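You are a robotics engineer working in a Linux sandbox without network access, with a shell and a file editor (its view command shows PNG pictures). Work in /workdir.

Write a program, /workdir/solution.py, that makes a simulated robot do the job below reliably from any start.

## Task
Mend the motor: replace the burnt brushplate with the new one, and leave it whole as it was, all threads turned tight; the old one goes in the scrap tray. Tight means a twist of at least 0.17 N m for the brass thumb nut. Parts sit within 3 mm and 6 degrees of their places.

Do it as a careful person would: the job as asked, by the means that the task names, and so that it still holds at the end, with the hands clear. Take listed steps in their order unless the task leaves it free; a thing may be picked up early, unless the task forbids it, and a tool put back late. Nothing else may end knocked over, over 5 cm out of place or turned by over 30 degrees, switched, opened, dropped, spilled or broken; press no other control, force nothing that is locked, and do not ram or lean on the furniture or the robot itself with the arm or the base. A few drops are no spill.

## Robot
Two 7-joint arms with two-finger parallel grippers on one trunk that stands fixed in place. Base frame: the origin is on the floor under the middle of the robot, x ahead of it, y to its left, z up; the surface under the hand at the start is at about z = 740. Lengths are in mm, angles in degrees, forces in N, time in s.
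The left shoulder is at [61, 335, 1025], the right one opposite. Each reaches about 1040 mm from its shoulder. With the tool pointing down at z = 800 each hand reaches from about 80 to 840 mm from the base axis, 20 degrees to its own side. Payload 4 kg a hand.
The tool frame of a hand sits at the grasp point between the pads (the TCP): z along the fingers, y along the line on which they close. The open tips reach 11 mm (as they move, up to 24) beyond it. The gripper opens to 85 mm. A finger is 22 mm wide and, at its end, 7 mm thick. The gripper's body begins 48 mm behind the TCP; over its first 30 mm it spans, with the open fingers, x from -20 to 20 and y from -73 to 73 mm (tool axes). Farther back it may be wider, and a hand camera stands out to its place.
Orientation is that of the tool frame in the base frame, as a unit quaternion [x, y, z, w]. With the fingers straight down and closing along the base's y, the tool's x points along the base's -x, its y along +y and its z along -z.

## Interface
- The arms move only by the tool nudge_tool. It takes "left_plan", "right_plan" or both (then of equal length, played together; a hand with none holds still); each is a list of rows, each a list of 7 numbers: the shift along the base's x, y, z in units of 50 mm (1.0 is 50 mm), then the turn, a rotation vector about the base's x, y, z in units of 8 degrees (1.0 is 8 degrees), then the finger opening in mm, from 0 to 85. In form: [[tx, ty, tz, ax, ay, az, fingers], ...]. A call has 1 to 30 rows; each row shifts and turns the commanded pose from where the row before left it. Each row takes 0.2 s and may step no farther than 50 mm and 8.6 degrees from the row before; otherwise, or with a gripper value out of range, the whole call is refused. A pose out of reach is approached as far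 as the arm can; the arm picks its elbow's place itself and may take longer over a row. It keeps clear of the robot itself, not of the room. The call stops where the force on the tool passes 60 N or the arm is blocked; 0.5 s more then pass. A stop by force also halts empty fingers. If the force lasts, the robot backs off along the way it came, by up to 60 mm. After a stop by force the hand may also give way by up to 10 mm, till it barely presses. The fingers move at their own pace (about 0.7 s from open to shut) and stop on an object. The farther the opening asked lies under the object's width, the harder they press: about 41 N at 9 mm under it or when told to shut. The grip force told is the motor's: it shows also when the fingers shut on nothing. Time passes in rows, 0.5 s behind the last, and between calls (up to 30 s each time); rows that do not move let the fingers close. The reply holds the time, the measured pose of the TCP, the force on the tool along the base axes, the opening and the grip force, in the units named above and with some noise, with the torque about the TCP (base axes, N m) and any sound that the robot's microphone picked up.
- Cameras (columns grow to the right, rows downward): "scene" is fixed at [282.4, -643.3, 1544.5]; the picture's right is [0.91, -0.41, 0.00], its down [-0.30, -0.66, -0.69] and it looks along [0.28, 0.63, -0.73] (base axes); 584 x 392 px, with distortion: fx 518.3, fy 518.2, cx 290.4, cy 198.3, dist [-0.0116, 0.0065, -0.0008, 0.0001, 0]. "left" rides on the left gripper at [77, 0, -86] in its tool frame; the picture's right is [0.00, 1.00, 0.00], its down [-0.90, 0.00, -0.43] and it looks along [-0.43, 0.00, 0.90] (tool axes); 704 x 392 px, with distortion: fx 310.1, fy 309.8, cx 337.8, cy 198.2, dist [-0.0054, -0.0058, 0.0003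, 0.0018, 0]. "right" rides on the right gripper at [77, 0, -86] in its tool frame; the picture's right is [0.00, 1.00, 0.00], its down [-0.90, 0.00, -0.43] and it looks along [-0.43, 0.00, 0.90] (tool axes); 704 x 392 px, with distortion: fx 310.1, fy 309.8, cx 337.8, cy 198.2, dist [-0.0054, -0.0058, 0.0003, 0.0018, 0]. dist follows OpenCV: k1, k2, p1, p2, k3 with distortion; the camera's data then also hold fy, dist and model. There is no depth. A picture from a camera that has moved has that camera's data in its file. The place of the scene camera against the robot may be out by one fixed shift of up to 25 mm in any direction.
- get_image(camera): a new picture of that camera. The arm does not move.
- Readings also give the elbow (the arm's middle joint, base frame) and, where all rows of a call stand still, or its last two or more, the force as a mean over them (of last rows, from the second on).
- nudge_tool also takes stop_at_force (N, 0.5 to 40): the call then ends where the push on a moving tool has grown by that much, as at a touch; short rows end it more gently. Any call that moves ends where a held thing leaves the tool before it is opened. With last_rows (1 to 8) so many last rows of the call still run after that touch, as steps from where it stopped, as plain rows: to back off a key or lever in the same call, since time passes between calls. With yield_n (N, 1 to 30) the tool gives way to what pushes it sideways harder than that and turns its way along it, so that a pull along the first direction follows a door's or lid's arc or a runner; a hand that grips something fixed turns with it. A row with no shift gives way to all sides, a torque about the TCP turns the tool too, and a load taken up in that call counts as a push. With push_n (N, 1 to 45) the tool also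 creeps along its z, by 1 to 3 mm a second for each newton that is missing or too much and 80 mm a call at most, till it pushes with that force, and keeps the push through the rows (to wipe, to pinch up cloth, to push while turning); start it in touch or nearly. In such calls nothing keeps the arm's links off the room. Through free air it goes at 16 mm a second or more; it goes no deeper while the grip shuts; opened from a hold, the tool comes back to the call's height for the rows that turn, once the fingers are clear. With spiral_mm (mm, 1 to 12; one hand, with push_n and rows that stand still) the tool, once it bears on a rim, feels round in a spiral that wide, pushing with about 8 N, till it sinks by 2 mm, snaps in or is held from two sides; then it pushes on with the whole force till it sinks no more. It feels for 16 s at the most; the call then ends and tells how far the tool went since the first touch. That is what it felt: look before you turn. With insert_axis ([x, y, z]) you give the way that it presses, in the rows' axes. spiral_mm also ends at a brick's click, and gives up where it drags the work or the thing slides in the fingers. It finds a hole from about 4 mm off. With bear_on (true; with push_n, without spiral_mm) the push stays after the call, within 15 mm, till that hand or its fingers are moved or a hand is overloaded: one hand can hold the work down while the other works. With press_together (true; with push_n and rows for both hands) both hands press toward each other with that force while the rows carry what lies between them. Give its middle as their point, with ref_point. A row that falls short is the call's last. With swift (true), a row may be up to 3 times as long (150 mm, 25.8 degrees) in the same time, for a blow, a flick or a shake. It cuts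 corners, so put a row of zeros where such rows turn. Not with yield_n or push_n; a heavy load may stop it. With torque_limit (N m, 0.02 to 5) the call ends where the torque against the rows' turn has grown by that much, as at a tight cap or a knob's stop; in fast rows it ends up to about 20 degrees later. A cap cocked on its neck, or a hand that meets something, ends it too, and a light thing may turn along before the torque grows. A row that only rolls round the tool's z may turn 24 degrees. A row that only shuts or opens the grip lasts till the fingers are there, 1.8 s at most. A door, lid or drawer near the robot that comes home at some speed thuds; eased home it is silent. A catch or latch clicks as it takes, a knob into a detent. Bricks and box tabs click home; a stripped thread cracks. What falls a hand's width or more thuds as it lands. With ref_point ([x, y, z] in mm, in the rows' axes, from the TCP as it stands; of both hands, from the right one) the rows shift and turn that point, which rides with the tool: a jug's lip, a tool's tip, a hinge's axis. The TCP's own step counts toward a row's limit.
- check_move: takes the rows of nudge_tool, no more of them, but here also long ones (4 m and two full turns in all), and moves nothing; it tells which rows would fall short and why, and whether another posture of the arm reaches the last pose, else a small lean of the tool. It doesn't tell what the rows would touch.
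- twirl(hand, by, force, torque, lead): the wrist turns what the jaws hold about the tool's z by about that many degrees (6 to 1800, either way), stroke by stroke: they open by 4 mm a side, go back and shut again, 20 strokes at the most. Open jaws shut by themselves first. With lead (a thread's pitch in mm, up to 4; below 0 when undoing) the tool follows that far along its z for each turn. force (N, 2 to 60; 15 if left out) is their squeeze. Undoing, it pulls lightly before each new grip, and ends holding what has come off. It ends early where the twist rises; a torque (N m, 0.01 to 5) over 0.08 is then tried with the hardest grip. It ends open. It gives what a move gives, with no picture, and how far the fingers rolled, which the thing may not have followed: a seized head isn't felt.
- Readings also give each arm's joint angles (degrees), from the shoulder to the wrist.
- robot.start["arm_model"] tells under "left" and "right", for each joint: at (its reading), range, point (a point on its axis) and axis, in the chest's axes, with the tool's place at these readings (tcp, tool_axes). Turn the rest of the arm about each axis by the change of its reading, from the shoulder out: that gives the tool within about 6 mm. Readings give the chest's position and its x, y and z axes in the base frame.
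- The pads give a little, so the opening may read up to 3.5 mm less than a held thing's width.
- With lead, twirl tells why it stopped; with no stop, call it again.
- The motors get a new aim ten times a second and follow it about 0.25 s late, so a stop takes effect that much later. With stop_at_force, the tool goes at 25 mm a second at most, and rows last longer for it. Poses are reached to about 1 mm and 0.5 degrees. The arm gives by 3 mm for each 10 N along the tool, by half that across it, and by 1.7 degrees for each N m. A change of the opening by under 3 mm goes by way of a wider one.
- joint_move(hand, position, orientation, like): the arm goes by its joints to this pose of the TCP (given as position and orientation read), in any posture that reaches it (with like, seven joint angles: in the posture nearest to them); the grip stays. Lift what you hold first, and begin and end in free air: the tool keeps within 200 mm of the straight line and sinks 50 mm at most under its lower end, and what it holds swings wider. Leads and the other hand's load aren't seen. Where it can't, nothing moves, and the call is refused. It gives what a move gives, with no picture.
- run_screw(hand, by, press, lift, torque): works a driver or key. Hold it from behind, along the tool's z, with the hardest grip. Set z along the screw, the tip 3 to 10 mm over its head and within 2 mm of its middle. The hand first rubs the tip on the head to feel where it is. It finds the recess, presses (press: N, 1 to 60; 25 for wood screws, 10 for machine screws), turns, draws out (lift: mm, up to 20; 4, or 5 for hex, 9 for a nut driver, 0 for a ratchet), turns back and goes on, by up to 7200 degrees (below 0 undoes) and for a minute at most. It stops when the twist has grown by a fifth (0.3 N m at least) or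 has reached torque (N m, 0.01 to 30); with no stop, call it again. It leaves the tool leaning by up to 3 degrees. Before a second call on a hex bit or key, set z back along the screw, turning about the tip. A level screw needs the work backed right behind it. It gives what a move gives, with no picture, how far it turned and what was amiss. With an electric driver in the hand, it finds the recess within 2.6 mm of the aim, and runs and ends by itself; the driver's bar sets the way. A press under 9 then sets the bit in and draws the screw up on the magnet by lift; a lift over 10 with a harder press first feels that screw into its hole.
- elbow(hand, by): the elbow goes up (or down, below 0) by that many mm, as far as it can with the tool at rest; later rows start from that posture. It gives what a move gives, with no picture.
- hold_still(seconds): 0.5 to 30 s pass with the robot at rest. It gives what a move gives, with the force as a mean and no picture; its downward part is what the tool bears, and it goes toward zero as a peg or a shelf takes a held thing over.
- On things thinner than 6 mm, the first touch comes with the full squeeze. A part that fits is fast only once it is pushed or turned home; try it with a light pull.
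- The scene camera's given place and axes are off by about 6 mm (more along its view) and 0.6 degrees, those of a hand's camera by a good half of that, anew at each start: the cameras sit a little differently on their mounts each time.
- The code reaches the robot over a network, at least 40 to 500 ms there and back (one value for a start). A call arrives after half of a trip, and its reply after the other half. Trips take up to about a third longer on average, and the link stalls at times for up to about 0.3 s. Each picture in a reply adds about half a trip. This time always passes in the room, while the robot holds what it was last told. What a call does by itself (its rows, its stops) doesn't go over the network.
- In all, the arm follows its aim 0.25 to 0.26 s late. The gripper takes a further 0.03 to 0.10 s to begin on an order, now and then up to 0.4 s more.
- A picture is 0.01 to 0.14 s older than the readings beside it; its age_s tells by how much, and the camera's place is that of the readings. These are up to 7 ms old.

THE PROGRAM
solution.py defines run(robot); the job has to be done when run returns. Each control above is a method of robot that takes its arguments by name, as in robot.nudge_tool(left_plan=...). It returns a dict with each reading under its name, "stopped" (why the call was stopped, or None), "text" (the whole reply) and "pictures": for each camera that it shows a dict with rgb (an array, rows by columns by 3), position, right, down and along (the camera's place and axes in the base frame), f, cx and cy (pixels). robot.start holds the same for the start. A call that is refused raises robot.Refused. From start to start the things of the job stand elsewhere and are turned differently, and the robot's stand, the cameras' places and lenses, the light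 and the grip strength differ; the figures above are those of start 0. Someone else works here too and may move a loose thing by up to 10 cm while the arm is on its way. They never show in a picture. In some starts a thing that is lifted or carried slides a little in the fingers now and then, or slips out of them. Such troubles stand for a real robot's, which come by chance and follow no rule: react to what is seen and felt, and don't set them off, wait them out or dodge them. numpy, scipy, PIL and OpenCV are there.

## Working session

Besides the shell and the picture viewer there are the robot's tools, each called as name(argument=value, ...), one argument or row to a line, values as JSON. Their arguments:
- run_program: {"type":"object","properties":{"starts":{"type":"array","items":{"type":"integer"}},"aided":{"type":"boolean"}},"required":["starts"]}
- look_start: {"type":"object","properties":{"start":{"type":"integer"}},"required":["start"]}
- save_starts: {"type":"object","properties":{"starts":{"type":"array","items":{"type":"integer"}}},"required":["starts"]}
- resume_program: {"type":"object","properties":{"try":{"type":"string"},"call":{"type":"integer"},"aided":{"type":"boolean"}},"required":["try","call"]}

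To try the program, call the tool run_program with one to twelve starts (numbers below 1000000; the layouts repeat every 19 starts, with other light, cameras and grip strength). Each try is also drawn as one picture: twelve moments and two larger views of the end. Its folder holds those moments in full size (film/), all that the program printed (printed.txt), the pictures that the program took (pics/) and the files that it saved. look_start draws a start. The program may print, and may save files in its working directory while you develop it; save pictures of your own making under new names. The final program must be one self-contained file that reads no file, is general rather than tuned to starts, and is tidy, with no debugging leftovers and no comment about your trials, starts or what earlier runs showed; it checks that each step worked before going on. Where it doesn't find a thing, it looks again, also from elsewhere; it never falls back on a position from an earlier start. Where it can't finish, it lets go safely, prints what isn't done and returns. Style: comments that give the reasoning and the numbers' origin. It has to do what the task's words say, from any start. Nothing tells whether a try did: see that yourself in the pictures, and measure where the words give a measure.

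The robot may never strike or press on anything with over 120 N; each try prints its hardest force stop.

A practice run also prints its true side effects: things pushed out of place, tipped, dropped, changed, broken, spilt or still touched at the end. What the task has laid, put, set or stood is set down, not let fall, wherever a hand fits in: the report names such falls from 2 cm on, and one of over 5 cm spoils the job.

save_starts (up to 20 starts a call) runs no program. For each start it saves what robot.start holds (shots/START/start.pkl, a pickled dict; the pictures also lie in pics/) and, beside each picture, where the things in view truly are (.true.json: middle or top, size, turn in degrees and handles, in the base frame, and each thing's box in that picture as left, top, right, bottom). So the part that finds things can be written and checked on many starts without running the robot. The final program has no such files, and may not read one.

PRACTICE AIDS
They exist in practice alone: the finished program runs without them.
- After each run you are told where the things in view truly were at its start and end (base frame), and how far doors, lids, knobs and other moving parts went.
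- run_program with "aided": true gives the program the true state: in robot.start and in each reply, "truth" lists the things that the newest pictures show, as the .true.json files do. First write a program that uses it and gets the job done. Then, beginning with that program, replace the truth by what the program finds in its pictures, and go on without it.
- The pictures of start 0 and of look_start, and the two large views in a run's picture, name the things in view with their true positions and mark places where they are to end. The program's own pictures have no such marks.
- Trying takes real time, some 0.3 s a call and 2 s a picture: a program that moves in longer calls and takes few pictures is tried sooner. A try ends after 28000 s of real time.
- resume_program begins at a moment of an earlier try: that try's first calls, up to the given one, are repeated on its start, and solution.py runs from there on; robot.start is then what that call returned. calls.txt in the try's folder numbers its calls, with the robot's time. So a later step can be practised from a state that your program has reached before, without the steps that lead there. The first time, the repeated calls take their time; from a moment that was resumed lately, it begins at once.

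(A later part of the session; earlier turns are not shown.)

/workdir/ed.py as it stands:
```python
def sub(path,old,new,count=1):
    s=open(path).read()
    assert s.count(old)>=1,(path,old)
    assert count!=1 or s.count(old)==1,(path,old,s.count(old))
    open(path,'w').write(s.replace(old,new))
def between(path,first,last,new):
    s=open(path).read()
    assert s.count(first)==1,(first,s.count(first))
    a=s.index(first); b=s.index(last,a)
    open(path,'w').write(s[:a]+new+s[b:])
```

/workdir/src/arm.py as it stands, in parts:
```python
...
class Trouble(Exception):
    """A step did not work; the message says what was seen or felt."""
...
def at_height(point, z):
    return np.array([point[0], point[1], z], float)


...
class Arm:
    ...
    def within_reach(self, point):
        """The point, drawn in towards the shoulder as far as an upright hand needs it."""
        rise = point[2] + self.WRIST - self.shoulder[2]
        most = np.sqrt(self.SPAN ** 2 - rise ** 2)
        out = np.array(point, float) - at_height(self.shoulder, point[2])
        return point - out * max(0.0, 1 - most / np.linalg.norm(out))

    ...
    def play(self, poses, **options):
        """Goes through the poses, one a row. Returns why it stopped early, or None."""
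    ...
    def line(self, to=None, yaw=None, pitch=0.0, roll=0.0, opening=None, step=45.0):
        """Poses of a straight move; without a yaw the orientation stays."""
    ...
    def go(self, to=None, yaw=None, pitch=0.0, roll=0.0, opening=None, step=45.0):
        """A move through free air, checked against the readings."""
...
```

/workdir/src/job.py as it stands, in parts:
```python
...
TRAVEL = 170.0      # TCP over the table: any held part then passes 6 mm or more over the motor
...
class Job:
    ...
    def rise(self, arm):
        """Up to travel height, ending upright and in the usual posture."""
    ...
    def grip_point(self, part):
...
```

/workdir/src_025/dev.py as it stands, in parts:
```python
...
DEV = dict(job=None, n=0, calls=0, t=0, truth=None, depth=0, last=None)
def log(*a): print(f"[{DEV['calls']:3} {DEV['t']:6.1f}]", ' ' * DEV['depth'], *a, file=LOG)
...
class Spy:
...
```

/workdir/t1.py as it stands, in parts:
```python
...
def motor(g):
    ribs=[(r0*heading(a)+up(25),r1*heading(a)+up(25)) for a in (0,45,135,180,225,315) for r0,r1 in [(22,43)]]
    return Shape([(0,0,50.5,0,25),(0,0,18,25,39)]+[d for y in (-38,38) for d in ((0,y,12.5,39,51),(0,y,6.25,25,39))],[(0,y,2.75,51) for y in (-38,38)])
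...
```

run_program(
  starts=[60,61,67,80,84,85,86,87,88,89,90,91],
  aided=false,
)

```text
start 60: the program ran to its end; ended at 804 s after 377 calls; force stops 0; side effects: none; picture: runs/027_start60/film.png
truly, at the start (base frame, mm): new brushplate middle [430.0, 82.0, 747.0], turned -2.0 degrees; motor end cover middle [585.0, -50.0, 831.0], turned -90.0 degrees; brass thumb nut middle [585.0, -12.0, 850.0], turned -90.0 degrees; brass thumb nut middle [585.0, -88.0, 850.0], turned -90.0 degrees; scrap tray top [513.0, -309.0, 744.0], turned -74.0 degrees; scrap tray middle [513.0, -309.0, 752.0], turned -74.0 degrees
truly, at the end (base frame, mm): new brushplate middle [585.0, -49.0, 822.0], turned -90.0 degrees; motor end cover middle [585.0, -49.0, 831.0], turned -90.0 degrees; brass thumb nut middle [585.0, -12.0, 850.0], turned -88.0 degrees; brass thumb nut middle [585.0, -88.0, 850.0], turned -94.0 degrees; burnt brushplate middle [515.0, -312.0, 751.0], turned -60.0 degrees; scrap tray top [513.0, -309.0, 744.0], turned -74.0 degrees; scrap tray middle [513.0, -309.0, 752.0], turned -74.0 degrees; white loom lead middle [574.0, -526.0, 744.0]; red loom lead middle [620.0, -561.0, 744.0]
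screw on the right nut: row 1 steps farther than a row can; nothing moved
calls 377 pictures 34 time 804.1

start 61: the program ran to its end; ended at 1008 s after 394 calls; force stops 0; side effects: none; picture: runs/027_start61/film.png
truly, at the start (base frame, mm): new brushplate middle [607.0, 261.0, 747.0], turned 163.0 degrees; motor end cover middle [635.0, 100.0, 831.0], turned -90.0 degrees; brass thumb nut middle [635.0, 138.0, 850.0], turned -90.0 degrees; brass thumb nut middle [635.0, 62.0, 850.0], turned -90.0 degrees; scrap tray top [719.0, -152.0, 744.0], turned -111.0 degrees; scrap tray middle [719.0, -152.0, 752.0], turned -111.0 degrees; white loom lead middle [624.0, -376.0, 744.0]
truly, at the end (base frame, mm): motor end cover middle [635.0, 101.0, 831.0], turned -91.0 degrees; brass thumb nut middle [635.0, 138.0, 850.0], turned -106.0 degrees; brass thumb nut middle [635.0, 62.0, 850.0], turned -108.0 degrees; burnt brushplate middle [720.0, -153.0, 751.0], turned -135.0 degrees; scrap tray top [719.0, -152.0, 744.0], turned -111.0 degrees; white loom lead middle [624.0, -376.0, 744.0]; blue loom lead middle [665.0, -454.0, 744.0]; red loom lead middle [670.0, -411.0, 744.0]
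calls 394 pictures 42 time 1007.8

start 67: the program ran to its end; ended at 863 s after 372 calls; force stops 0; side effects: none; picture: runs/027_start67/film.png
truly, at the start (base frame, mm): new brushplate middle [616.0, 258.0, 747.0], turned 59.0 degrees; motor end cover middle [535.0, 100.0, 831.0], turned -90.0 degrees; brass thumb nut middle [535.0, 138.0, 850.0], turned -90.0 degrees; brass thumb nut middle [535.0, 62.0, 850.0], turned -90.0 degrees; scrap tray top [589.0, -69.0, 744.0], turned -86.0 degrees; scrap tray middle [589.0, -69.0, 752.0], turned -86.0 degrees
truly, at the end (base frame, mm): motor end cover middle [535.0, 101.0, 831.0], turned -90.0 degrees; brass thumb nut middle [535.0, 138.0, 850.0], turned -156.0 degrees; brass thumb nut middle [535.0, 62.0, 850.0], turned -117.0 degrees; burnt brushplate middle [591.0, -71.0, 751.0], turned -135.0 degrees; scrap tray top [589.0, -69.0, 744.0], turned -86.0 degrees; white loom lead middle [523.0, -376.0, 744.0]; red loom lead middle [570.0, -412.0, 744.0]; blue loom lead middle [564.0, -454.0, 744.0]; blue loom plug middle [604.0, -532.0, 748.0], turned 180.0 degrees; red loom plug middle [668.0, -467.0, 748.0], turned 180.0 degrees; white loom plug middle [669.0, -310.0, 748.0], turned -90.0 degrees
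calls 372 pictures 38 time 862.9

start 80: the program ran to its end; ended at 964 s after 392 calls; force stops 0; side effects: none; picture: runs/027_start80/film.png
truly, at the start (base frame, mm): new brushplate middle [607.0, 261.0, 747.0], turned 163.0 degrees; motor end cover middle [635.0, 100.0, 831.0], turned -90.0 degrees; brass thumb nut middle [635.0, 138.0, 850.0], turned -90.0 degrees; brass thumb nut middle [635.0, 62.0, 850.0], turned -90.0 degrees; scrap tray top [719.0, -152.0, 744.0], turned -111.0 degrees; scrap tray middle [719.0, -152.0, 752.0], turned -111.0 degrees; white loom lead middle [623.0, -376.0, 744.0]
truly, at the end (base frame, mm): motor end cover middle [634.0, 100.0, 831.0], turned -90.0 degrees; brass thumb nut middle [635.0, 138.0, 850.0], turned -102.0 degrees; brass thumb nut middle [635.0, 62.0, 850.0], turned -108.0 degrees; burnt brushplate middle [718.0, -155.0, 751.0], turned -135.0 degrees; scrap tray top [719.0, -152.0, 744.0], turned -111.0 degrees; white loom lead middle [623.0, -376.0, 744.0]; blue loom lead middle [664.0, -454.0, 744.0]; red loom lead middle [670.0, -412.0, 744.0]
calls 392 pictures 42 time 963.6

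start 84: the program ran to its end; ended at 893 s after 358 calls; force stops 0; side effects: none; picture: runs/027_start84/film.png
truly, at the start (base frame, mm): new brushplate middle [537.0, 55.0, 747.0], turned 58.0 degrees; motor end cover middle [685.0, -50.0, 831.0], turned -90.0 degrees; brass thumb nut middle [685.0, -12.0, 850.0], turned -90.0 degrees; brass thumb nut middle [685.0, -88.0, 850.0], turned -90.0 degrees; scrap tray top [664.0, -315.0, 744.0], turned -106.0 degrees
truly, at the end (base frame, mm): new brushplate middle [686.0, -50.0, 822.0], turned -90.0 degrees; motor end cover middle [686.0, -50.0, 831.0], turned -91.0 degrees; brass thumb nut middle [685.0, -12.0, 850.0], turned -91.0 degrees; brass thumb nut middle [685.0, -88.0, 850.0], turned -97.0 degrees; burnt brushplate middle [667.0, -317.0, 751.0], turned -60.0 degrees; scrap tray top [664.0, -315.0, 744.0], turned -106.0 degrees; scrap tray middle [664.0, -315.0, 752.0], turned -106.0 degrees
screw on the left nut: the left nut is not seen where it should be
calls 358 pictures 38 time 892.7

start 85: the program ran to its end; ended at 867 s after 382 calls; force stops 0; side effects: none; picture: runs/027_start85/film.png
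truly, at the start (base frame, mm): new brushplate middle [692.0, 136.0, 747.0], turned 91.0 degrees; motor end cover middle [635.0, 0.0, 831.0], turned -90.0 degrees; brass thumb nut middle [635.0, 38.0, 850.0], turned -90.0 degrees; brass thumb nut middle [635.0, -38.0, 850.0], turned -90.0 degrees; scrap tray top [638.0, -199.0, 744.0], turned -104.0 degrees; scrap tray middle [638.0, -199.0, 752.0], turned -104.0 degrees
truly, at the end (base frame, mm): motor end cover middle [635.0, 1.0, 831.0], turned -91.0 degrees; brass thumb nut middle [635.0, 38.0, 850.0], turned -113.0 degrees; brass thumb nut middle [635.0, -38.0, 850.0], turned -118.0 degrees; burnt brushplate middle [639.0, -201.0, 751.0], turned -135.0 degrees; scrap tray top [638.0, -199.0, 744.0], turned -104.0 degrees; white loom lead middle [623.0, -476.0, 744.0]
calls 382 pictures 40 time 867.2

start 86: the program ran to its end; ended at 896 s after 369 calls; force stops 0; side effects: none; picture: runs/027_start86/film.png
truly, at the start (base frame, mm): new brushplate middle [616.0, 258.0, 747.0], turned 59.0 degrees; motor end cover middle [535.0, 100.0, 831.0], turned -90.0 degrees; brass thumb nut middle [535.0, 138.0, 850.0], turned -90.0 degrees; brass thumb nut middle [535.0, 62.0, 850.0], turned -90.0 degrees; scrap tray top [589.0, -69.0, 744.0], turned -86.0 degrees; scrap tray middle [589.0, -69.0, 752.0], turned -86.0 degrees; white loom lead middle [523.0, -376.0, 744.0]; white loom plug middle [669.0, -310.0, 748.0], turned -90.0 degrees; red loom lead middle [570.0, -412.0, 744.0]
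truly, at the end (base frame, mm): motor end cover middle [535.0, 100.0, 831.0], turned -90.0 degrees; brass thumb nut middle [535.0, 138.0, 850.0], turned -164.0 degrees; brass thumb nut middle [535.0, 62.0, 850.0], turned -114.0 degrees; burnt brushplate middle [592.0, -71.0, 751.0], turned -135.0 degrees; scrap tray top [589.0, -69.0, 744.0], turned -86.0 degrees; white loom lead middle [523.0, -376.0, 744.0]; red loom lead middle [570.0, -412.0, 744.0]; blue loom lead middle [564.0, -454.0, 744.0]; blue loom plug middle [604.0, -532.0, 748.0], turned 180.0 degrees; red loom plug middle [668.0, -467.0, 748.0], turned 180.0 degrees; white loom plug middle [669.0, -310.0, 748.0], turned -90.0 degrees
calls 369 pictures 34 time 895.4

start 87: the program ran to its end; ended at 1050 s after 489 calls; force stops 0; side effects: none; picture: runs/027_start87/film.png
truly, at the start (base frame, mm): new brushplate middle [509.0, 250.0, 747.0], turned 97.0 degrees; motor end cover middle [535.0, 0.0, 831.0], turned -90.0 degrees; brass thumb nut middle [535.0, 38.0, 850.0], turned -90.0 degrees; brass thumb nut middle [535.0, -38.0, 850.0], turned -90.0 degrees; scrap tray top [617.0, -192.0, 744.0], turned -83.0 degrees; scrap tray middle [617.0, -192.0, 752.0], turned -83.0 degrees
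truly, at the end (base frame, mm): motor end cover middle [535.0, 1.0, 831.0], turned -90.0 degrees; brass thumb nut middle [535.0, 38.0, 850.0], turned 10.0 degrees; brass thumb nut middle [535.0, -38.0, 850.0], turned -95.0 degrees; burnt brushplate middle [618.0, -194.0, 751.0], turned -135.0 degrees; scrap tray top [617.0, -192.0, 744.0], turned -83.0 degrees; white loom lead middle [524.0, -476.0, 744.0]; red loom lead middle [570.0, -511.0, 744.0]; blue loom lead middle [565.0, -554.0, 744.0]; white loom plug middle [669.0, -410.0, 748.0], turned -90.0 degrees
put the burnt brushplate in the scrap tray: right arm stopped in row 6 (right hand): the held thing left the tool
screw on the left nut: the left nut has slipped out of the fingers
calls 489 pictures 48 time 1049.7

start 88: the program ran to its end; ended at 797 s after 385 calls; force stops 0; side effects: none; picture: runs/027_start88/film.png
truly, at the start (base frame, mm): new brushplate middle [541.0, 184.0, 747.0], turned -58.0 degrees; motor end cover middle [585.0, -50.0, 831.0], turned -90.0 degrees; brass thumb nut middle [585.0, -12.0, 850.0], turned -90.0 degrees; brass thumb nut middle [585.0, -88.0, 850.0], turned -90.0 degrees; scrap tray top [499.0, -209.0, 744.0], turned -98.0 degrees; scrap tray middle [499.0, -209.0, 752.0], turned -98.0 degrees; white loom lead middle [574.0, -526.0, 744.0]
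truly, at the end (base frame, mm): new brushplate middle [585.0, -51.0, 822.0], turned -90.0 degrees; motor end cover middle [584.0, -50.0, 831.0], turned -90.0 degrees; brass thumb nut middle [585.0, -12.0, 850.0], turned -86.0 degrees; brass thumb nut middle [585.0, -88.0, 850.0], turned -77.0 degrees; burnt brushplate middle [499.0, -211.0, 751.0], turned -45.0 degrees; scrap tray top [499.0, -209.0, 744.0], turned -98.0 degrees; scrap tray middle [499.0, -209.0, 752.0], turned -98.0 degrees; white loom lead middle [574.0, -526.0, 744.0]; red loom lead middle [620.0, -561.0, 744.0]; blue loom lead middle [615.0, -604.0, 744.0]
take off the right nut: the right nut has slipped out of the fingers
fit the cover: right arm stopped in row 5 (right hand): the held thing left the tool
fit the cover: the cover has slipped out of the fingers
calls 385 pictures 40 time 797.4

start 89: the program ran to its end; ended at 801 s after 354 calls; force stops 0; side effects: none; picture: runs/027_start89/film.png
truly, at the start (base frame, mm): new brushplate middle [425.0, 50.0, 747.0], turned -16.0 degrees; motor end cover middle [585.0, 0.0, 831.0], turned -90.0 degrees; brass thumb nut middle [585.0, 38.0, 850.0], turned -90.0 degrees; brass thumb nut middle [585.0, -38.0, 850.0], turned -90.0 degrees; scrap tray top [635.0, -210.0, 744.0], turned -67.0 degrees; scrap tray middle [635.0, -210.0, 752.0], turned -67.0 degrees; white loom lead middle [573.0, -476.0, 744.0]; white loom plug middle [719.0, -410.0, 748.0], turned -90.0 degrees; motor leaflet middle [845.0, 125.0, 873.0], turned -77.0 degrees; red loom lead middle [620.0, -512.0, 744.0]; blue loom lead middle [614.0, -554.0, 744.0]
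truly, at the end (base frame, mm): new brushplate middle [585.0, 0.0, 822.0], turned -91.0 degrees; motor end cover middle [585.0, 1.0, 831.0], turned -91.0 degrees; brass thumb nut middle [585.0, 38.0, 850.0], turned -87.0 degrees; brass thumb nut middle [585.0, -38.0, 850.0], turned -93.0 degrees; burnt brushplate middle [637.0, -212.0, 751.0], turned -46.0 degrees; scrap tray top [635.0, -210.0, 744.0], turned -67.0 degrees; white loom lead middle [573.0, -476.0, 744.0]; red loom lead middle [620.0, -512.0, 744.0]; blue loom lead middle [614.0, -554.0, 744.0]
calls 354 pictures 36 time 801.4

start 90: the program ran to its end; ended at 756 s after 356 calls; force stops 0; side effects: none; picture: runs/027_start90/film.png
truly, at the start (base frame, mm): new brushplate middle [441.0, 114.0, 747.0], turned 163.0 degrees; motor end cover middle [535.0, -50.0, 831.0], turned -90.0 degrees; brass thumb nut middle [535.0, -12.0, 850.0], turned -90.0 degrees; brass thumb nut middle [535.0, -88.0, 850.0], turned -90.0 degrees; scrap tray top [608.0, -300.0, 744.0], turned -86.0 degrees; scrap tray middle [608.0, -300.0, 752.0], turned -86.0 degrees; motor leaflet middle [757.0, 49.0, 873.0], turned -89.0 degrees; white loom plug middle [669.0, -460.0, 748.0], turned -90.0 degrees; white loom lead middle [524.0, -526.0, 744.0]
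truly, at the end (base frame, mm): new brushplate middle [535.0, -49.0, 822.0], turned -90.0 degrees; motor end cover middle [535.0, -49.0, 831.0], turned -90.0 degrees; brass thumb nut middle [535.0, -12.0, 850.0], turned -87.0 degrees; brass thumb nut middle [535.0, -88.0, 850.0], turned -94.0 degrees; burnt brushplate middle [611.0, -302.0, 751.0], turned -60.0 degrees; scrap tray top [608.0, -300.0, 744.0], turned -86.0 degrees; white loom lead middle [524.0, -526.0, 744.0]; scrap tray middle [608.0, -300.0, 752.0], turned -86.0 degrees; red loom lead middle [570.0, -561.0, 744.0]; blue loom lead middle [565.0, -604.0, 744.0]; white loom plug middle [669.0, -460.0, 748.0], turned -90.0 degrees
calls 356 pictures 35 time 755.7

start 91: the program ran to its end; ended at 802 s after 355 calls; force stops 0; side effects: none; picture: runs/027_start91/film.png
truly, at the start (base frame, mm): new brushplate middle [425.0, 198.0, 747.0], turned 116.0 degrees; motor end cover middle [535.0, 50.0, 831.0], turned -90.0 degrees; brass thumb nut middle [535.0, 88.0, 850.0], turned -90.0 degrees; brass thumb nut middle [535.0, 12.0, 850.0], turned -90.0 degrees; scrap tray top [683.0, -179.0, 744.0], turned -84.0 degrees; scrap tray middle [683.0, -179.0, 752.0], turned -84.0 degrees; motor leaflet middle [745.0, 138.0, 873.0], turned -94.0 degrees
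truly, at the end (base frame, mm): new brushplate middle [535.0, 50.0, 822.0], turned -91.0 degrees; motor end cover middle [534.0, 50.0, 831.0], turned -90.0 degrees; brass thumb nut middle [535.0, 88.0, 850.0], turned -76.0 degrees; brass thumb nut middle [535.0, 12.0, 850.0], turned -83.0 degrees; burnt brushplate middle [686.0, -181.0, 751.0], turned -45.0 degrees; scrap tray top [683.0, -179.0, 744.0], turned -84.0 degrees; white loom lead middle [523.0, -426.0, 744.0]; red loom lead middle [570.0, -462.0, 744.0]; blue loom lead middle [564.0, -504.0, 744.0]; blue loom plug middle [604.0, -582.0, 748.0], turned 180.0 degrees; white loom plug middle [669.0, -360.0, 748.0], turned -90.0 degrees; red loom plug middle [668.0, -517.0, 748.0], turned 180.0 degrees
calls 355 pictures 35 time 801.5
```

```bash
cd /workdir; cat lg.sh lg2.sh; grep -n "TROUBLE" -A8 runs/027_start60/log.txt | cut -c1-260 | head -40; grep -n "TROUBLE" -B14 runs/027_start60/log.txt | cut -c1-300 | head -40
```

```text
#!/bin/bash
# lg.sh RUN FROM TO : compact log between call numbers
awk -v a=$2 -v b=$3 '{n=$0; sub(/^\[ */,"",n); n=n+0; if (n>=a && n<=b) print}' runs/$1/log.txt | sed -E 's/stopped in row/STOP/; s/\((right|left) hand\): the force on the tool changed by as much as was asked//; s/ J7 \[[^]]*\]//; s/\{.stop_at_force.: ([0-9.]+)\}/f\1/; s/ +/ /g' | { if [ "$4" = T ]; then cat; else sed -E 's/ T \[[^]]*\]//'; fi; } | cut -c1-${5:-230}
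#!/bin/bash
# lg2.sh RUN PATTERN N : the N lines before the first match
grep -m${4:-1} -B$3 "$2" runs/$1/log.txt | sed -E 's/stopped in row/STOP/; s/\((right|left) hand\): the force on the tool changed by as much as was asked//; s/\{.stop_at_force.: ([0-9.]+)\}/f\1/; s/ T \[[^]]*\]//; s/ +/ /g' | cut -c1-260
413:[286  582.8]    TROUBLE Traceback (most recent call last):
414-  File "solution.py", line 1635, in wrapped
415-    r = f(self, *a, **k)
416-  File "solution.py", line 1434, in tighten
417-    self.regrip(nut, yaw)
418-    ~~~~~~~~~~~^^^^^^^^^^
419-  File "solution.py", line 1376, in regrip
420-    stopped = arm.play(poses + [(*poses[-1][:2], 0.0)])
421-  File "solution.py", line 174, in play
399-[275  558.5]    nudge r 2  [585.3 -87.6 906.2] d [0.6 0.8 1.2] [13.2 -0.1  0.1] F [0.2, 0.1, 0.5] T [0.01, 0.01, 0.01] gap 0.0 34.6 J7 [ 67.  54.  85. 136.]
400-[275  558.5]   < feel_height -0.3
401-[275  558.5]   > tighten right nut
402-[276  559.5]    nudge r 2  [585.4 -88.6 910.7] d [ 0.7 -0.3  0.7] [13.2 -0.1  0.1] F [0.3, 0.3, 0.1] T [-0.02, 0.02, 0.03] gap 0.0 35.1 J7 [ 67.  54.  85. 136.]
403-[277  562.5]    nudge r 12  [585.6 -86.3 910.3] d [0.5 1.5 0.3] [-76.4   0.2   0.1] F [0.3, -0.2, -0.9] T [0.01, 0.0, -0.04] gap 37.9 0.1 J7 [67. 41. 78. 53.]
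404-[278  563.4]    nudge r 2  [584.9 -86.3 897.3] d [-0.2  1.5 -0.7] [-76.4   0.2   0.1] F [-0.2, -0.5, 0.3] T [0.01, 0.01, 0.01] gap 37.9 0.0 J7 [68. 41. 76. 52.]
405-[278  563.4]    > grip right nut
406-[279  564.4]     nudge r 2  [586.  -86.3 896.2] d [0.9 1.5 0.5] [-76.4   0.1   0.1] F [-0.7, -0.4, -0.5] T [-0.01, -0.01, -0.03] gap 37.9 0.1 J7 [68. 41. 76. 52.]
407-[280  565.4]     nudge r 2  [586.  -86.4 896.3] d [0.9 1.2 0.5] [-76.4   0.2   0.1] F [1.2, -0.1, 0.1] T [0.0, -0.02, -0.01] gap 37.9 0.0 J7 [68. 41. 76. 52.]
408-[281  566.9]     nudge r 5 {'stop_at_force': 6.0} [585.5 -86.1 878.3] d [0.4 1.7 0.9] [-76.4   0.2   0.1] F [-0.2, 0.2, -0.3] T [0.04, -0.04, -0.01] gap 37.9 0.1 J7 [70. 42. 74. 52.]
409-[282  568.1]     nudge r 1  [584.8 -86.4 878.3] d [-0.5  0.5  0.4] [-76.4   0.2   0.1] F [-1.1, -1.0, 0.4] T [0.02, 0.22, -0.03] gap 24.5 42.8 J7 [70. 42. 74. 52.]
410-[283  569.0]     nudge r 2  [584.8 -86.5 878.3] d [-0.5  0.4  0.4] [-76.4   0.2  -0. ] F [-3.2, -1.6, 1.4] T [0.0, -0.06, 0.03] gap 24.5 42.5 J7 [70. 42. 74. 52.]
411-[284  582.1]    twirl r 0 {'hand': 'right', 'by': 120, 'force': 40, 'torque': 0.3, 'lead': 1.0} [585.4 -85.8 878.6] d [0.1 1.1 0.7] [-98.6   0.2   0.1] F [-0.6, 0.2, -0.2] T [0.02, -0.01, -0.03] gap 37.2 0.0 J7 [70. 37. 72. 32.] fingers rolled: 17.0 strokes: 2 stopped: the twist at the wrist ros
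412-[285  582.8]    nudge r 1  [585.4 -85.7 878.7] d [0.  0.1 0.1] [-98.6   0.2   0.1] F [0.8, -0.1, 0.9] T [0.0, 0.01, 0.0] gap 37.2 0.1 J7 [70. 37. 72. 32.]
413:[286  582.8]    TROUBLE Traceback (most recent call last):
```

```bash
cd /workdir && head -24 runs/027_start61/log.txt | cut -c1-280; echo; head -24 runs/027_start60/log.txt | cut -c1-280
```

```text
[  0    0.0]  > find_motor
[  0    0.0]   > stand_back
[  1    2.6]    nudge r 8  [ 380.4 -398.2 1070.1] d [0.4 1.8 0.1] [-17.5  -0.1   0.1] F [-0.5, 0.2, 0.1] T [-0.06, -0.02, 0.0] gap 85.2 0.1 J7 [ 99.   1.  78. 174.]
[  2    4.5]   nudge l 5  [ 496.8  319.8 1070.2] d [ 1.1 -0.9  0.2] [40.1  0.2  0.2] F [-0.7, -0.5, 0.1] T [0.01, -0.01, 0.01] gap 85.4 0.1 J7 [ 83.  41.  95. 102.]
[  3    7.4]   time: 7.4 | left_position: [417.6, 294.3, 1242.1] | left_orientation: [-0.25, 0.951, -0.072, 0.166] | left_wrist_force: [-0.4, -0.3, -0.6] | left_ft_torque: [0.01, -0.01, 0.03] | left_finger_gap: 85.4 | left_grip_force: 0.0 | left_joint angles: [92.1, -22.3, 52.1, 
[  3    7.4]   joint l 0 {'hand': 'left', 'position': [417.48819115111866, 294.3141208041509, 1242.4453939628893], 'orientation': [-0.25020516321723535, 0.9512526139201231, -0.07226927085909025, 0.1652059118163318], 'like': [93.79999999999998, -23.066666666666666, 52.266666666666
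[  4   10.1]   time: 10.1 | left_position: [376.6, 183.9, 1232.5] | left_orientation: [-0.1, 0.979, 0.013, 0.177] | left_wrist_force: [-0.5, 0.4, -0.2] | left_ft_torque: [0.01, 0.06, -0.01] | left_finger_gap: 85.4 | left_grip_force: 0.1 | left_joint angles: [55.6, -5.7, 15.1, 81.
[  4   10.1]   joint l 0 {'hand': 'left', 'position': [376.80687364687265, 183.53549124628543, 1232.6365559256913], 'orientation': [-0.09920452210133997, 0.9790340745766398, 0.013839776588574675, 0.177367427101161], 'like': [53.89999999999999, -5.533333333333331, 13.6333333333333
[  5   13.0]   time: 13.0 | left_position: [385.7, 113.3, 1123.1] | left_orientation: [0.03, 1.0, 0.0, 0.001] | left_wrist_force: [0.0, -0.1, 0.4] | left_ft_torque: [-0.03, 0.0, 0.01] | left_finger_gap: 85.4 | left_grip_force: 0.0 | left_joint angles: [14.3, 12.0, -24.7, 79.9, 5.
[  5   13.0]   joint l 0 {'hand': 'left', 'position': [385.4048691581836, 113.4924986657355, 1123.247025683518], 'orientation': [0.031384313607301546, 0.9995068446478812, -0.0008944405980818115, 0.0005406823942101786], 'like': [14.0, 12.0, -25.0, 80.0, 5.0, 89.0, 145.0]} [ 385.7 
[  6   15.2]   nudge l 6  [ 578.9  129.3 1030.8] d [1.2 2.1 0.8] [-0.1  0.1  0. ] F [-0.2, 0.3, 1.3] T [0.02, 0.02, -0.03] gap 85.4 0.1 J7 [ 59.  12.  86. 151.]
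[  7   15.2]   picture find_motor
[  7   15.2]   > list_parts
[  7   15.2]   < list_parts (array([605.2, 260. , 740. ]), False, array([ 718.6, -160.5,  744. ]))
[  7   15.2]  < find_motor (array([630.5,  99.5, 740. ]), 0.6842536435604529)
[  7   15.2]  > measure_motor
[  8   19.2]   nudge l 4  [629.3  99.1 954.1] d [-1.2 -0.4 -0.9] [-0.1 -0.   0. ] F [0.5, -0.9, 0.5] T [0.01, 0.02, -0.01] gap 85.4 0.0 J7 [ 53.  14.  81. 150.]
[  9   19.2]   picture measure_motor
[ 10   21.4]   nudge l 3  [631.1 100.  905.9] d [0.6 0.5 0.9] [-0.1  0.1  0. ] F [-0.2, -0.1, 0.1] T [0.0, -0.02, 0.01] gap 85.4 0.0 J7 [ 58.  15.  74. 150.]
[ 11   21.4]   picture measure_motor
[ 12   25.3]   nudge l 12  [630.3  99.1 904.8] d [-0.2 -0.4 -0.2] [90.2  0.1 -0.1] F [-0.8, 0.4, -0.5] T [0.02, -0.02, 0.01] gap 85.4 0.0 J7 [58. -1. 73. 69.]
[ 13   25.3]   picture measure_motor
[ 14   29.3]   nudge l 12  [630.3  98.6 904.8] d [-0.2 -0.9 -0.2] [179.8   0.1  -0.3] F [0.1, -0.1, -0.2] T [0.0, -0.03, 0.03] gap 85.4 0.1 J7 [ 59. -17.  75. -12.]
[ 15   29.3]   picture measure_motor

[  0    0.0]  > find_motor
[  0    0.0]   > stand_back
[  1    2.3]    nudge l 7  [ 380.4  400.  1072.9] d [0.4 0.  2.9] [17.6  0.1 -0. ] F [0.6, -0.3, -0.5] T [-0.01, -0.01, 0.01] gap 85.1 0.0 J7 [ 98.   2.  78. 173.]
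[  2    3.9]   nudge r 5  [ 376.6 -263.  1069.8] d [-1.2 -0.2 -0.2] [-39.6  -0.    0.1] F [0.2, 0.3, 0.8] T [0.04, 0.02, 0.02] gap 85.0 0.0 J7 [102.  22.  83. 102.]
[  3    6.3]   time: 6.3 | left_position: [380.7, 399.7, 1072.9] | left_orientation: [-0.152, 0.988, 0.001, 0.001] | left_wrist_force: [-0.3, 0.6, -0.7] | left_ft_torque: [-0.04, 0.0, -0.02] | left_finger_gap: 85.1 | left_grip_force: 0.1 | left_joint angles: [-35.5, 3.6, -24.6, 9
[  3    6.3]   joint r 0 {'hand': 'right', 'position': [369.0245209314698, -223.55875491320654, 1154.9516906973058], 'orientation': [0.23420253836498856, 0.9664935964755386, 0.008723725322795584, 0.10470527976977792], 'like': [81.93333333333334, -10.866666666666669, 45.6, 94.3333
[  4    8.6]   time: 8.6 | left_position: [380.7, 399.7, 1073.0] | left_orientation: [-0.152, 0.988, 0.001, 0.001] | left_wrist_force: [-0.5, 0.5, -0.8] | left_ft_torque: [0.01, -0.01, 0.0] | left_finger_gap: 85.1 | left_grip_force: 0.0 | left_joint angles: [-35.5, 3.6, -24.6, 98
[  4    8.6]   joint r 0 {'hand': 'right', 'position': [369.9950491839905, -160.56607648571728, 1155.1527577217296], 'orientation': [0.10086896460599858, 0.9893645418701508, -0.035781074026960236, 0.09850365480964525], 'like': [47.96666666666667, 0.5666666666666629, 10.2999999999
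[  5   11.2]   time: 11.2 | left_position: [380.7, 399.7, 1073.0] | left_orientation: [-0.152, 0.988, 0.001, 0.001] | left_wrist_force: [-0.2, -0.2, 0.9] | left_ft_torque: [-0.03, 0.02, -0.02] | left_finger_gap: 85.1 | left_grip_force: 0.0 | left_joint angles: [-35.5, 3.6, -24.6,
[  5   11.2]   joint r 0 {'hand': 'right', 'position': [385.2974957318766, -113.43107511049809, 1122.9649767975832], 'orientation': [-0.03145455031494132, 0.9995046779800625, 0.0008613048828713884, 0.000517797600747797], 'like': [14.0, 12.0, -25.0, 80.0, 5.0, 89.0, 145.0]} [ 385.
[  6   13.0]   nudge r 6  [ 508.3   -2.7 1028.2] d [-0.5 -2.5 -1.8] [ 0.2 -0.5  0. ] F [-0.1, 1.0, 0.1] T [0.0, -0.02, 0.01] gap 85.0 0.0 J7 [ 60.  13.  86. 136.]
[  7   13.0]   picture find_motor
[  7   13.0]   > list_parts
[  7   13.0]   < list_parts (array([429.5,  84. , 740. ]), False, array([ 514.9, -308.6,  744. ]))
[  7   13.0]  < find_motor (array([585.5, -47.9, 740. ]), 0.6945944974626173)
[  7   13.0]  > measure_motor
[  8   16.2]   nudge r 4  [585.8 -47.6 956.6] d [0.3 0.3 1.6] [ 0.2 -0.3  0.1] F [0.2, -0.5, -0.1] T [-0.02, 0.0, -0.02] gap 85.0 0.1 J7 [ 57.  15.  80. 143.]
[  9   16.2]   picture measure_motor
[ 10   17.5]   nudge r 3  [586.5 -47.6 906. ] d [1.  0.3 1. ] [ 0.2 -0.3  0.1] F [0.0, -0.7, 0.8] T [-0.06, 0.02, 0.02] gap 85.0 0.0 J7 [ 63.  16.  72. 142.]
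[ 11   17.5]   picture measure_motor
[ 12   20.6]   nudge r 12  [585.7 -47.9 906.5] d [0.2 0.  1.5] [-89.7  -0.1   0.1] F [0.3, -0.5, -0.1] T [0.0, 0.02, 0.01] gap 85.0 0.0 J7 [64.  0. 70. 62.]
[ 13   20.6]   picture measure_motor
[ 14   23.8]   nudge r 12  [585.7 -46.2 905.5] d [0.2 1.7 0.5] [-179.9   -0.3    0. ] F [-0.2, 0.0, 0.2] T [0.0, -0.02, -0.02] gap 85.0 0.1 J7 [ 65. -16.  72. -18.]
[ 15   23.8]   picture measure_motor
```

```bash
cd /workdir && grep -l "steps farther" runs/*/printed.txt; cat runs/02[3-7]*/printed.txt | grep -v "^calls" | sed -E 's/[0-9]+/N/g' | sort | uniq -c | sort -rn | head -50
```

```text
runs/027_start60/printed.txt
     11 put the burnt brushplate in the scrap tray: the burnt brushplate is not seen where it should be
     10 find the motor: right arm does not reach [ N.   -N. N.]
      8 take off the right nut: the left arm cannot rise
      4 take off the right nut: the right nut has slipped out of the fingers
      4 put the burnt brushplate in the scrap tray: right arm stopped in row N (right hand): the held thing left the tool
      2 screw on the left nut: the left nut is not seen where it should be
      2 screw on the left nut: the left nut has slipped out of the fingers
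      2 fit the new brushplate: left arm stopped in row N (left hand): the held thing left the tool
      1 take off the right nut: right arm stopped in row N (right hand): the held thing left the tool
      1 take off the right nut: left arm does not reach [N.  N. N.]
      1 take off the insulating disc: the insulating disc has slipped out of the fingers
      1 screw on the right nut: the right nut is not seen where it should be
      1 screw on the right nut: the right nut has slipped out of the fingers
      1 screw on the right nut: row N steps farther than a row can; nothing moved
      1 screw on the right nut: right arm stopped in row N (right hand): the held thing left the tool
      1 put the burnt brushplate in the scrap tray: left arm stopped in row N (left hand): the held thing left the tool
      1 fit the new brushplate: the new brushplate stops short of its seat
      1 fit the new brushplate: right arm stopped in row N (right hand): the held thing left the tool
      1 fit the cover: the fingers shut to N mm on the cover
      1 fit the cover: the cover has slipped out of the fingers
      1 fit the cover: right arm stopped in row N (right hand): the held thing left the tool
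      1 find the motor: right arm stopped in row N (right hand): the arm was blocked
      1 Not done: put the burnt brushplate in the scrap tray, and all that follows it.
      1 Not done: find the motor, and all that follows it.
```

```bash
cd /workdir && grep -n "TROUBLE\|< \|> " runs/027_start84/log.txt | grep -B12 -A30 TROUBLE | cut -c1-200
```

```text
354:[237  514.1]    > measure_hold right nut
356:[238  514.1]    < measure_hold held [-0.3 -0.1 35.9] [59.4  0.1  0.1] right nut: est [686.1 -87.4 874.5] -44.5 0.2 truth []
360:[241  519.8]   > run_down right nut
383:[263  622.3]    > release right nut
387:[266  625.9]   > feel_height
392:[270  633.3]   < feel_height -0.5
393:[270  633.3]   > tighten right nut
397:[273  638.9]    > grip right nut
410:[285  686.6]    > release right nut
414:[288  690.6]  > screw_on left nut
415:[288  690.6]   > take left nut
419:[291  696.5]    > confirm left nut
426:[297  704.5]     TROUBLE the left nut is not seen where it should be
427:[297  704.5]  > free_hand
429:[298  706.3]  > find_missing
430:[298  706.3]   > hunt left nut
433:[300  710.6]   < hunt left nut: est [566.4  37.9 740. ] -62.3 0.0 truth []
434:[300  710.6]  > screw_on left nut
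435:[300  710.6]   > take left nut
438:[302  715.1]    > confirm left nut
440:[303  715.1]    < confirm left nut: est [566.4  38.1 740. ] -62.3 0.0 truth []
441:[303  715.1]    > grip left nut
447:[308  722.5]    > lift left nut
450:[310  726.0]   > thread left nut
452:[311  727.9]    > measure_hold left nut
454:[312  727.9]    < measure_hold held [-1.2 -0.1 35.4] [60.1  0.1  0.1] left nut: est [684.  -12.7 874. ] -38.7 0.2 truth []
458:[315  733.5]   > run_down left nut
478:[334  828.9]    > release left nut
482:[337  832.6]   > feel_height
487:[341  840.5]   < feel_height -0.3
488:[341  840.5]   > tighten left nut
492:[344  848.9]    > grip left nut
502:[353  883.8]    > release left nut
506:[356  887.2]  > stand_back
507:[356  887.2]  > stand_back
```

```bash
cd /workdir && grep -n "TROUBLE\|< \|> " runs/027_start87/log.txt | grep -B12 -A45 TROUBLE | cut -c1-200; grep -n "confirm left nut: " runs/027_start84/log.txt | cut -c1-150
```

```text
240:[166  377.0]    > calibrate_on burnt brushplate
243:[168  381.5]     > confirm burnt brushplate
245:[169  381.5]     < confirm burnt brushplate: est [333.7 162.7 739.9] -45.4 0.0 truth []
247:[170  385.6]     > confirm burnt brushplate
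249:[171  385.6]     < confirm burnt brushplate: est [337.9 161.2 739.9] -45.1 0.0 truth []
251:[172  389.6]     > confirm burnt brushplate
253:[173  389.6]     < confirm burnt brushplate: est [335.3 157.6 739.9] -45.1 0.0 truth []
254:[173  389.6]    < calibrate_on ([-1.8, 1.54, 5.52, -0.16, 0.09, -0.02], 'burnt brushplate: est [335.3 160.4 739.9] -45.3 0.0 truth []')
258:[176  399.1]    > confirm burnt brushplate
260:[177  399.1]    < confirm burnt brushplate: est [335.5 160.7 739.9] -45.5 0.0 truth []
261:[177  399.1]    > grip burnt brushplate
267:[182  406.1]    > lift burnt brushplate
270:[184  409.9]     TROUBLE right arm stopped in row 6 (right hand): the held thing left the tool
271:[184  409.9]  > free_hand
274:[186  412.4]  > find_missing
275:[186  412.4]   > hunt burnt brushplate
276:[186  412.4]    > stand_back
280:[189  417.9]   < hunt burnt brushplate: est [335.  161.7 739.9] -44.6 0.0 truth []
281:[189  417.9]  > scrap
282:[189  417.9]   > take burnt brushplate
283:[189  417.9]    > stand_back
287:[192  426.0]    > confirm burnt brushplate
289:[193  426.0]    < confirm burnt brushplate: est [335.2 162.9 739.9] -45.0 0.0 truth []
290:[193  426.0]    > grip burnt brushplate
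296:[198  432.9]    > lift burnt brushplate
299:[200  436.2]   > check_tray
302:[202  438.7]   < check_tray (array([ 618.2, -193.3,  743.9]), [])
303:[202  438.7]   > set_down burnt brushplate
305:[203  440.9]    > measure_hold burnt brushplate
307:[204  440.9]    < measure_hold held [ 0.7  0.6 22.1] [44.7 -0.2  0.2] burnt brushplate: est [ 617.5 -191.6  885.9] -45.0 0.1 truth []
311:[207  447.6]    > release burnt brushplate
316:[211  452.5]   > confirm burnt brushplate
318:[212  452.5]   < confirm burnt brushplate: est [ 617.8 -193.7  743.9] -44.9 0.0 truth []
319:[212  452.5]  > install new brushplate
320:[212  452.5]   > take new brushplate
321:[212  452.5]    > stand_back
325:[215  459.9]    > confirm new brushplate
327:[216  459.9]    < confirm new brushplate: est [508.7 250.1 739.9] -172.5 0.0 truth []
328:[216  459.9]    > grip new brushplate
334:[221  466.7]    > lift new brushplate
337:[223  471.0]   > thread new brushplate
339:[224  476.0]    > measure_hold new brushplate
341:[225  476.0]    < measure_hold held [ 0.9  0.1 20.9] [-136.     0.4    0.5] new brushplate: est [535.7   0.8 888.5] -0.8 0.3 truth []
345:[228  483.9]   > release new brushplate
350:[232  488.5]   > confirm new brushplate
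352:[233  488.5]   < confirm new brushplate: est [534.9   0.3 814.9] 0.2 0.0 truth []
353:[233  488.5]  > install insulating disc
354:[233  488.5]   > take insulating disc
358:[236  497.6]    > confirm insulating disc
360:[237  497.6]    < confirm insulating disc: est [ 424.7 -190.5  739.9] -89.1 0.0 truth []
361:[237  497.6]    > grip insulating disc
367:[242  503.6]    > lift insulating disc
370:[244  506.9]   > thread insulating disc
372:[245  510.0]    > measure_hold insulating disc
374:[246  510.0]    < measure_hold held [-0.2  0.1 26.6] [89.4 -0.5  0.1] insulating disc: est [536.2  -0.2 883.3] -0.5 0.1 truth []
378:[249  516.4]   > release insulating disc
383:[253  521.3]   > confirm insulating disc
385:[254  521.3]   < confirm insulating disc: est [534.9   0.3 829.9] 0.2 0.0 truth []
--
468:[314  673.1]    > release right nut
472:[317  676.5]   > feel_height
477:[321  683.7]   < feel_height -0.4
478:[321  683.7]   > tighten right nut
482:[324  689.0]    > grip right nut
492:[333  721.6]    > release right nut
496:[336  724.7]  > screw_on left nut
497:[336  724.7]   > take left nut
501:[339  732.5]    > confirm left nut
503:[340  732.5]    < confirm left nut: est [424.7  89.4 739.9] 12.9 0.0 truth []
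504:[340  732.5]    > grip left nut
510:[345  739.2]    > lift left nut
513:[347  742.3]     TROUBLE the left nut has slipped out of the fingers
514:[347  742.3]  > free_hand
517:[349  744.2]  > find_missing
518:[349  744.2]   > hunt left nut
521:[351  745.5]   < hunt left nut: est [406.3   5.9 746.5] -13.4 70.5 truth []
522:[351  745.5]  > screw_on left nut
523:[351  745.5]   > take left nut
526:[353  749.3]    > confirm left nut
528:[354  749.3]    < confirm left nut: est [405.7   6.5 746.5] -15.5 70.5 truth []
529:[354  749.3]    > take_aslant left nut
530:[354  749.3]     > lean_over
534:[358  753.8]     < lean_over ((array([424.3,   1.4, 767.2]), np.float64(-15.453550839369434), 0), True, 12.9)
540:[363  760.6]     > lift left nut
543:[365  763.5]    > stand_up left nut
544:[365  763.5]     > lean_over
547:[368  769.0]     < lean_over ((array([424.7, -89.4, 774.9]), np.float64(115.66732031228943), np.float64(0.5001741191322324)), True, 0.0)
551:[371  776.2]     > release left nut
558:[377  787.0]    > confirm left nut
560:[378  787.0]    < confirm left nut: est [ 432.3 -106.7  746.5] 115.8 70.5 truth []
561:[378  787.0]    > take_aslant left nut
562:[378  787.0]     > lean_over
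566:[382  794.9]     < lean_over ((array([420.2, -81.7, 768. ]), np.float64(115.8319023364725), -30), True, 11.3)
572:[387  801.5]     > lift left nut
575:[389  805.7]    > stand_up left nut
576:[389  805.7]     > lean_over
579:[392  809.6]     < lean_over ((array([427.3,  97.4, 775. ]), np.float64(71.15087182833113), np.float64(-29.479143409248188)), True, 0.0)
583:[395  816.6]     > release left nut
590:[401  825.6]    > confirm left nut
592:[402  825.6]    < confirm left nut: est [418.2  72.1 746.5] 71.6 70.5 truth []
593:[402  825.6]    > take_aslant left nut
594:[402  825.6]     > lean_over
598:[406  836.1]     < lean_over ((array([427. ,  98.5, 768. ]), np.float64(251.62697063968218), 30), True, 11.3)
604:[411  842.8]     > lift left nut
607:[413  845.7]    > stand_up left nut
608:[413  845.7]     > lean_over
611:[416  853.0]     < lean_over ((array([420.3, -80.3, 774. ]), np.float64(115.66732031228943), np.float64(-40.5002164196398)), True, 0.0)
615:[419  858.7]     > release left nut
622:[425  870.7]    > confirm left nut
624:[426  870.7]    < confirm left nut: est [425.  -91.2 739.9] -64.6 0.0 truth []
625:[426  870.7]    > grip left nut
631:[431  877.7]    > lift left nut
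634:[433  881.0]   > thread left nut
637:[435  890.2]    > measure_hold left nut
639:[436  890.2]    < measure_hold held [-0.7  0.1 35.7] [60.1 -0.  -0.2] left nut: est [537.   36.9 873.1] -124.2 0.3 truth []
643:[439  895.2]    > measure_hold left nut
645:[440  895.2]    < measure_hold held [-0.7  0.  35.7] [60.1 -0.  -0.2] left nut: est [536.8  37.4 850.7] -124.3 0.1 truth []
129:[ 97  295.8]   < confirm left nut: est [545.7 -59.4 740. ] -62.3 0.0 truth []
440:[303  715.1]    < confirm left nut: est [566.4  38.1 740. ] -62.3 0.0 truth []
```

View /workdir/runs/027_start87/film.png

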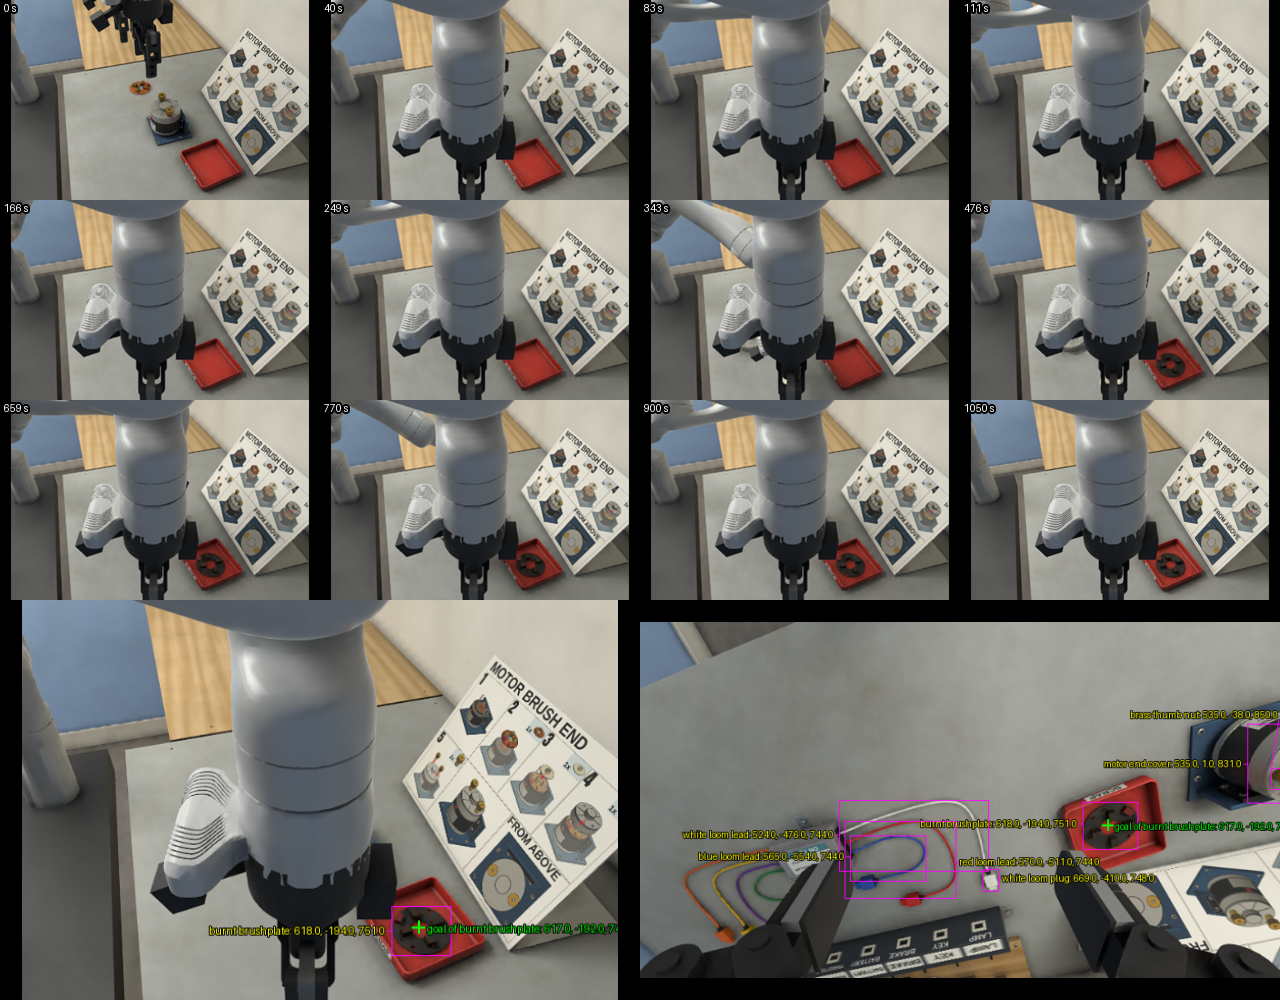

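```bash
cd /workdir && python3 - <<'EOF'
from ed import *
between('src/job.py', "        if np.abs(arm.angles[1:]).max() >= 0.5:\n            arm.go(self.grip_point(nut), arm.yaw)", "        stopped = arm.play(poses + [(*poses[-1][:2], 0.0)])",
'''        # Only a pure roll may be quick, so the hand is centred and set upright first.
        tcp, yaws = self.grip_point(nut), np.linspace(arm.yaw, yaw, int(abs(yaw - arm.yaw) // 24) + 2)[1:]
        poses = arm.line(tcp, arm.yaw) + [(tcp, np.array([turned, 0, 0]), nut.opening) for turned in yaws]
''')
EOF
cat > src/exp5.py <<'EOF'


def run(robot):
    """Practice only: lets each part go on its way once or twice, to exercise the recovery."""
    job = DEV['job'] = Job(Spy(robot))
    rng = np.random.default_rng(int(abs(robot.start['left_position'][1]) * 10) + 1)
    done = {}
    plain = Job.travel
    def travel(self, arm, point, yaw, opening=None):
        part = arm.load
        caller = sys._getframe(1).f_code.co_name
        if part and caller in ('set_down', 'thread', 'check_tray') and DEV['step'] not in ('',) and done.get(DEV['step'], 0) < (2 if 'tray' in DEV['step'] else 1) and (caller != 'check_tray' or rng.random() < 0.3):
            done[DEV['step']] = done.get(DEV['step'], 0) + 1
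            self.rise(arm)
            poses = arm.line(arm.within_reach(at_height(point, max(point[2], self.table + TRAVEL))), yaw)
            poses = poses + poses[-1:] * 2
            k = int(rng.integers(0, len(poses) - 1))
            poses = [(p, a, o if i < k else part.opening) for i, (p, a, o) in enumerate(poses)]
            arm.play(poses)
            log('DROPPED', part.name, 'near', poses[min(k + 1, len(poses) - 1)][0], 'motor', self.motor.origin, 'tray', self.tray.origin)
            raise Trouble(f'test drop at {np.round(poses[min(k + 1, len(poses) - 1)][0] - self.motor.origin)}')
        return plain(self, arm, point, yaw, opening)
    Job.travel = travel
    steps = Job.steps
    def named(self):
        for name, step in steps(self):
            DEV['step'] = name
            yield name, step
    Job.steps = named
    job.run()
    print('calls', DEV['calls'], 'pictures', DEV['n'], 'time', DEV['t'])
EOF
./build.sh src/exp5.py; sed -n '/def regrip/,/def grip_on_stud/p' src/job.py
```

```text
1703 solution.py
    def regrip(self, nut, yaw):
        """Opens, turns the empty hand back and grips the nut again."""
        arm = self.worker
        arm.rest(1, opening=nut.opening)
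        nut.held = arm.load = None
        # Only a pure roll may be quick, so the hand is centred and set upright first.
        tcp, yaws = self.grip_point(nut), np.linspace(arm.yaw, yaw, int(abs(yaw - arm.yaw) // 24) + 2)[1:]
        poses = arm.line(tcp, arm.yaw) + [(tcp, np.array([turned, 0, 0]), nut.opening) for turned in yaws]
        stopped = arm.play(poses + [(*poses[-1][:2], 0.0)])
        if stopped:
            raise Trouble(f'turning back round the {nut.name}: {stopped}')
        arm.aim = at_height(arm.aim, arm.position[2])       # long rolls let the height drift
        self.note_grip(arm, nut)

    def grip_on_stud(self, nut, yaw):
```

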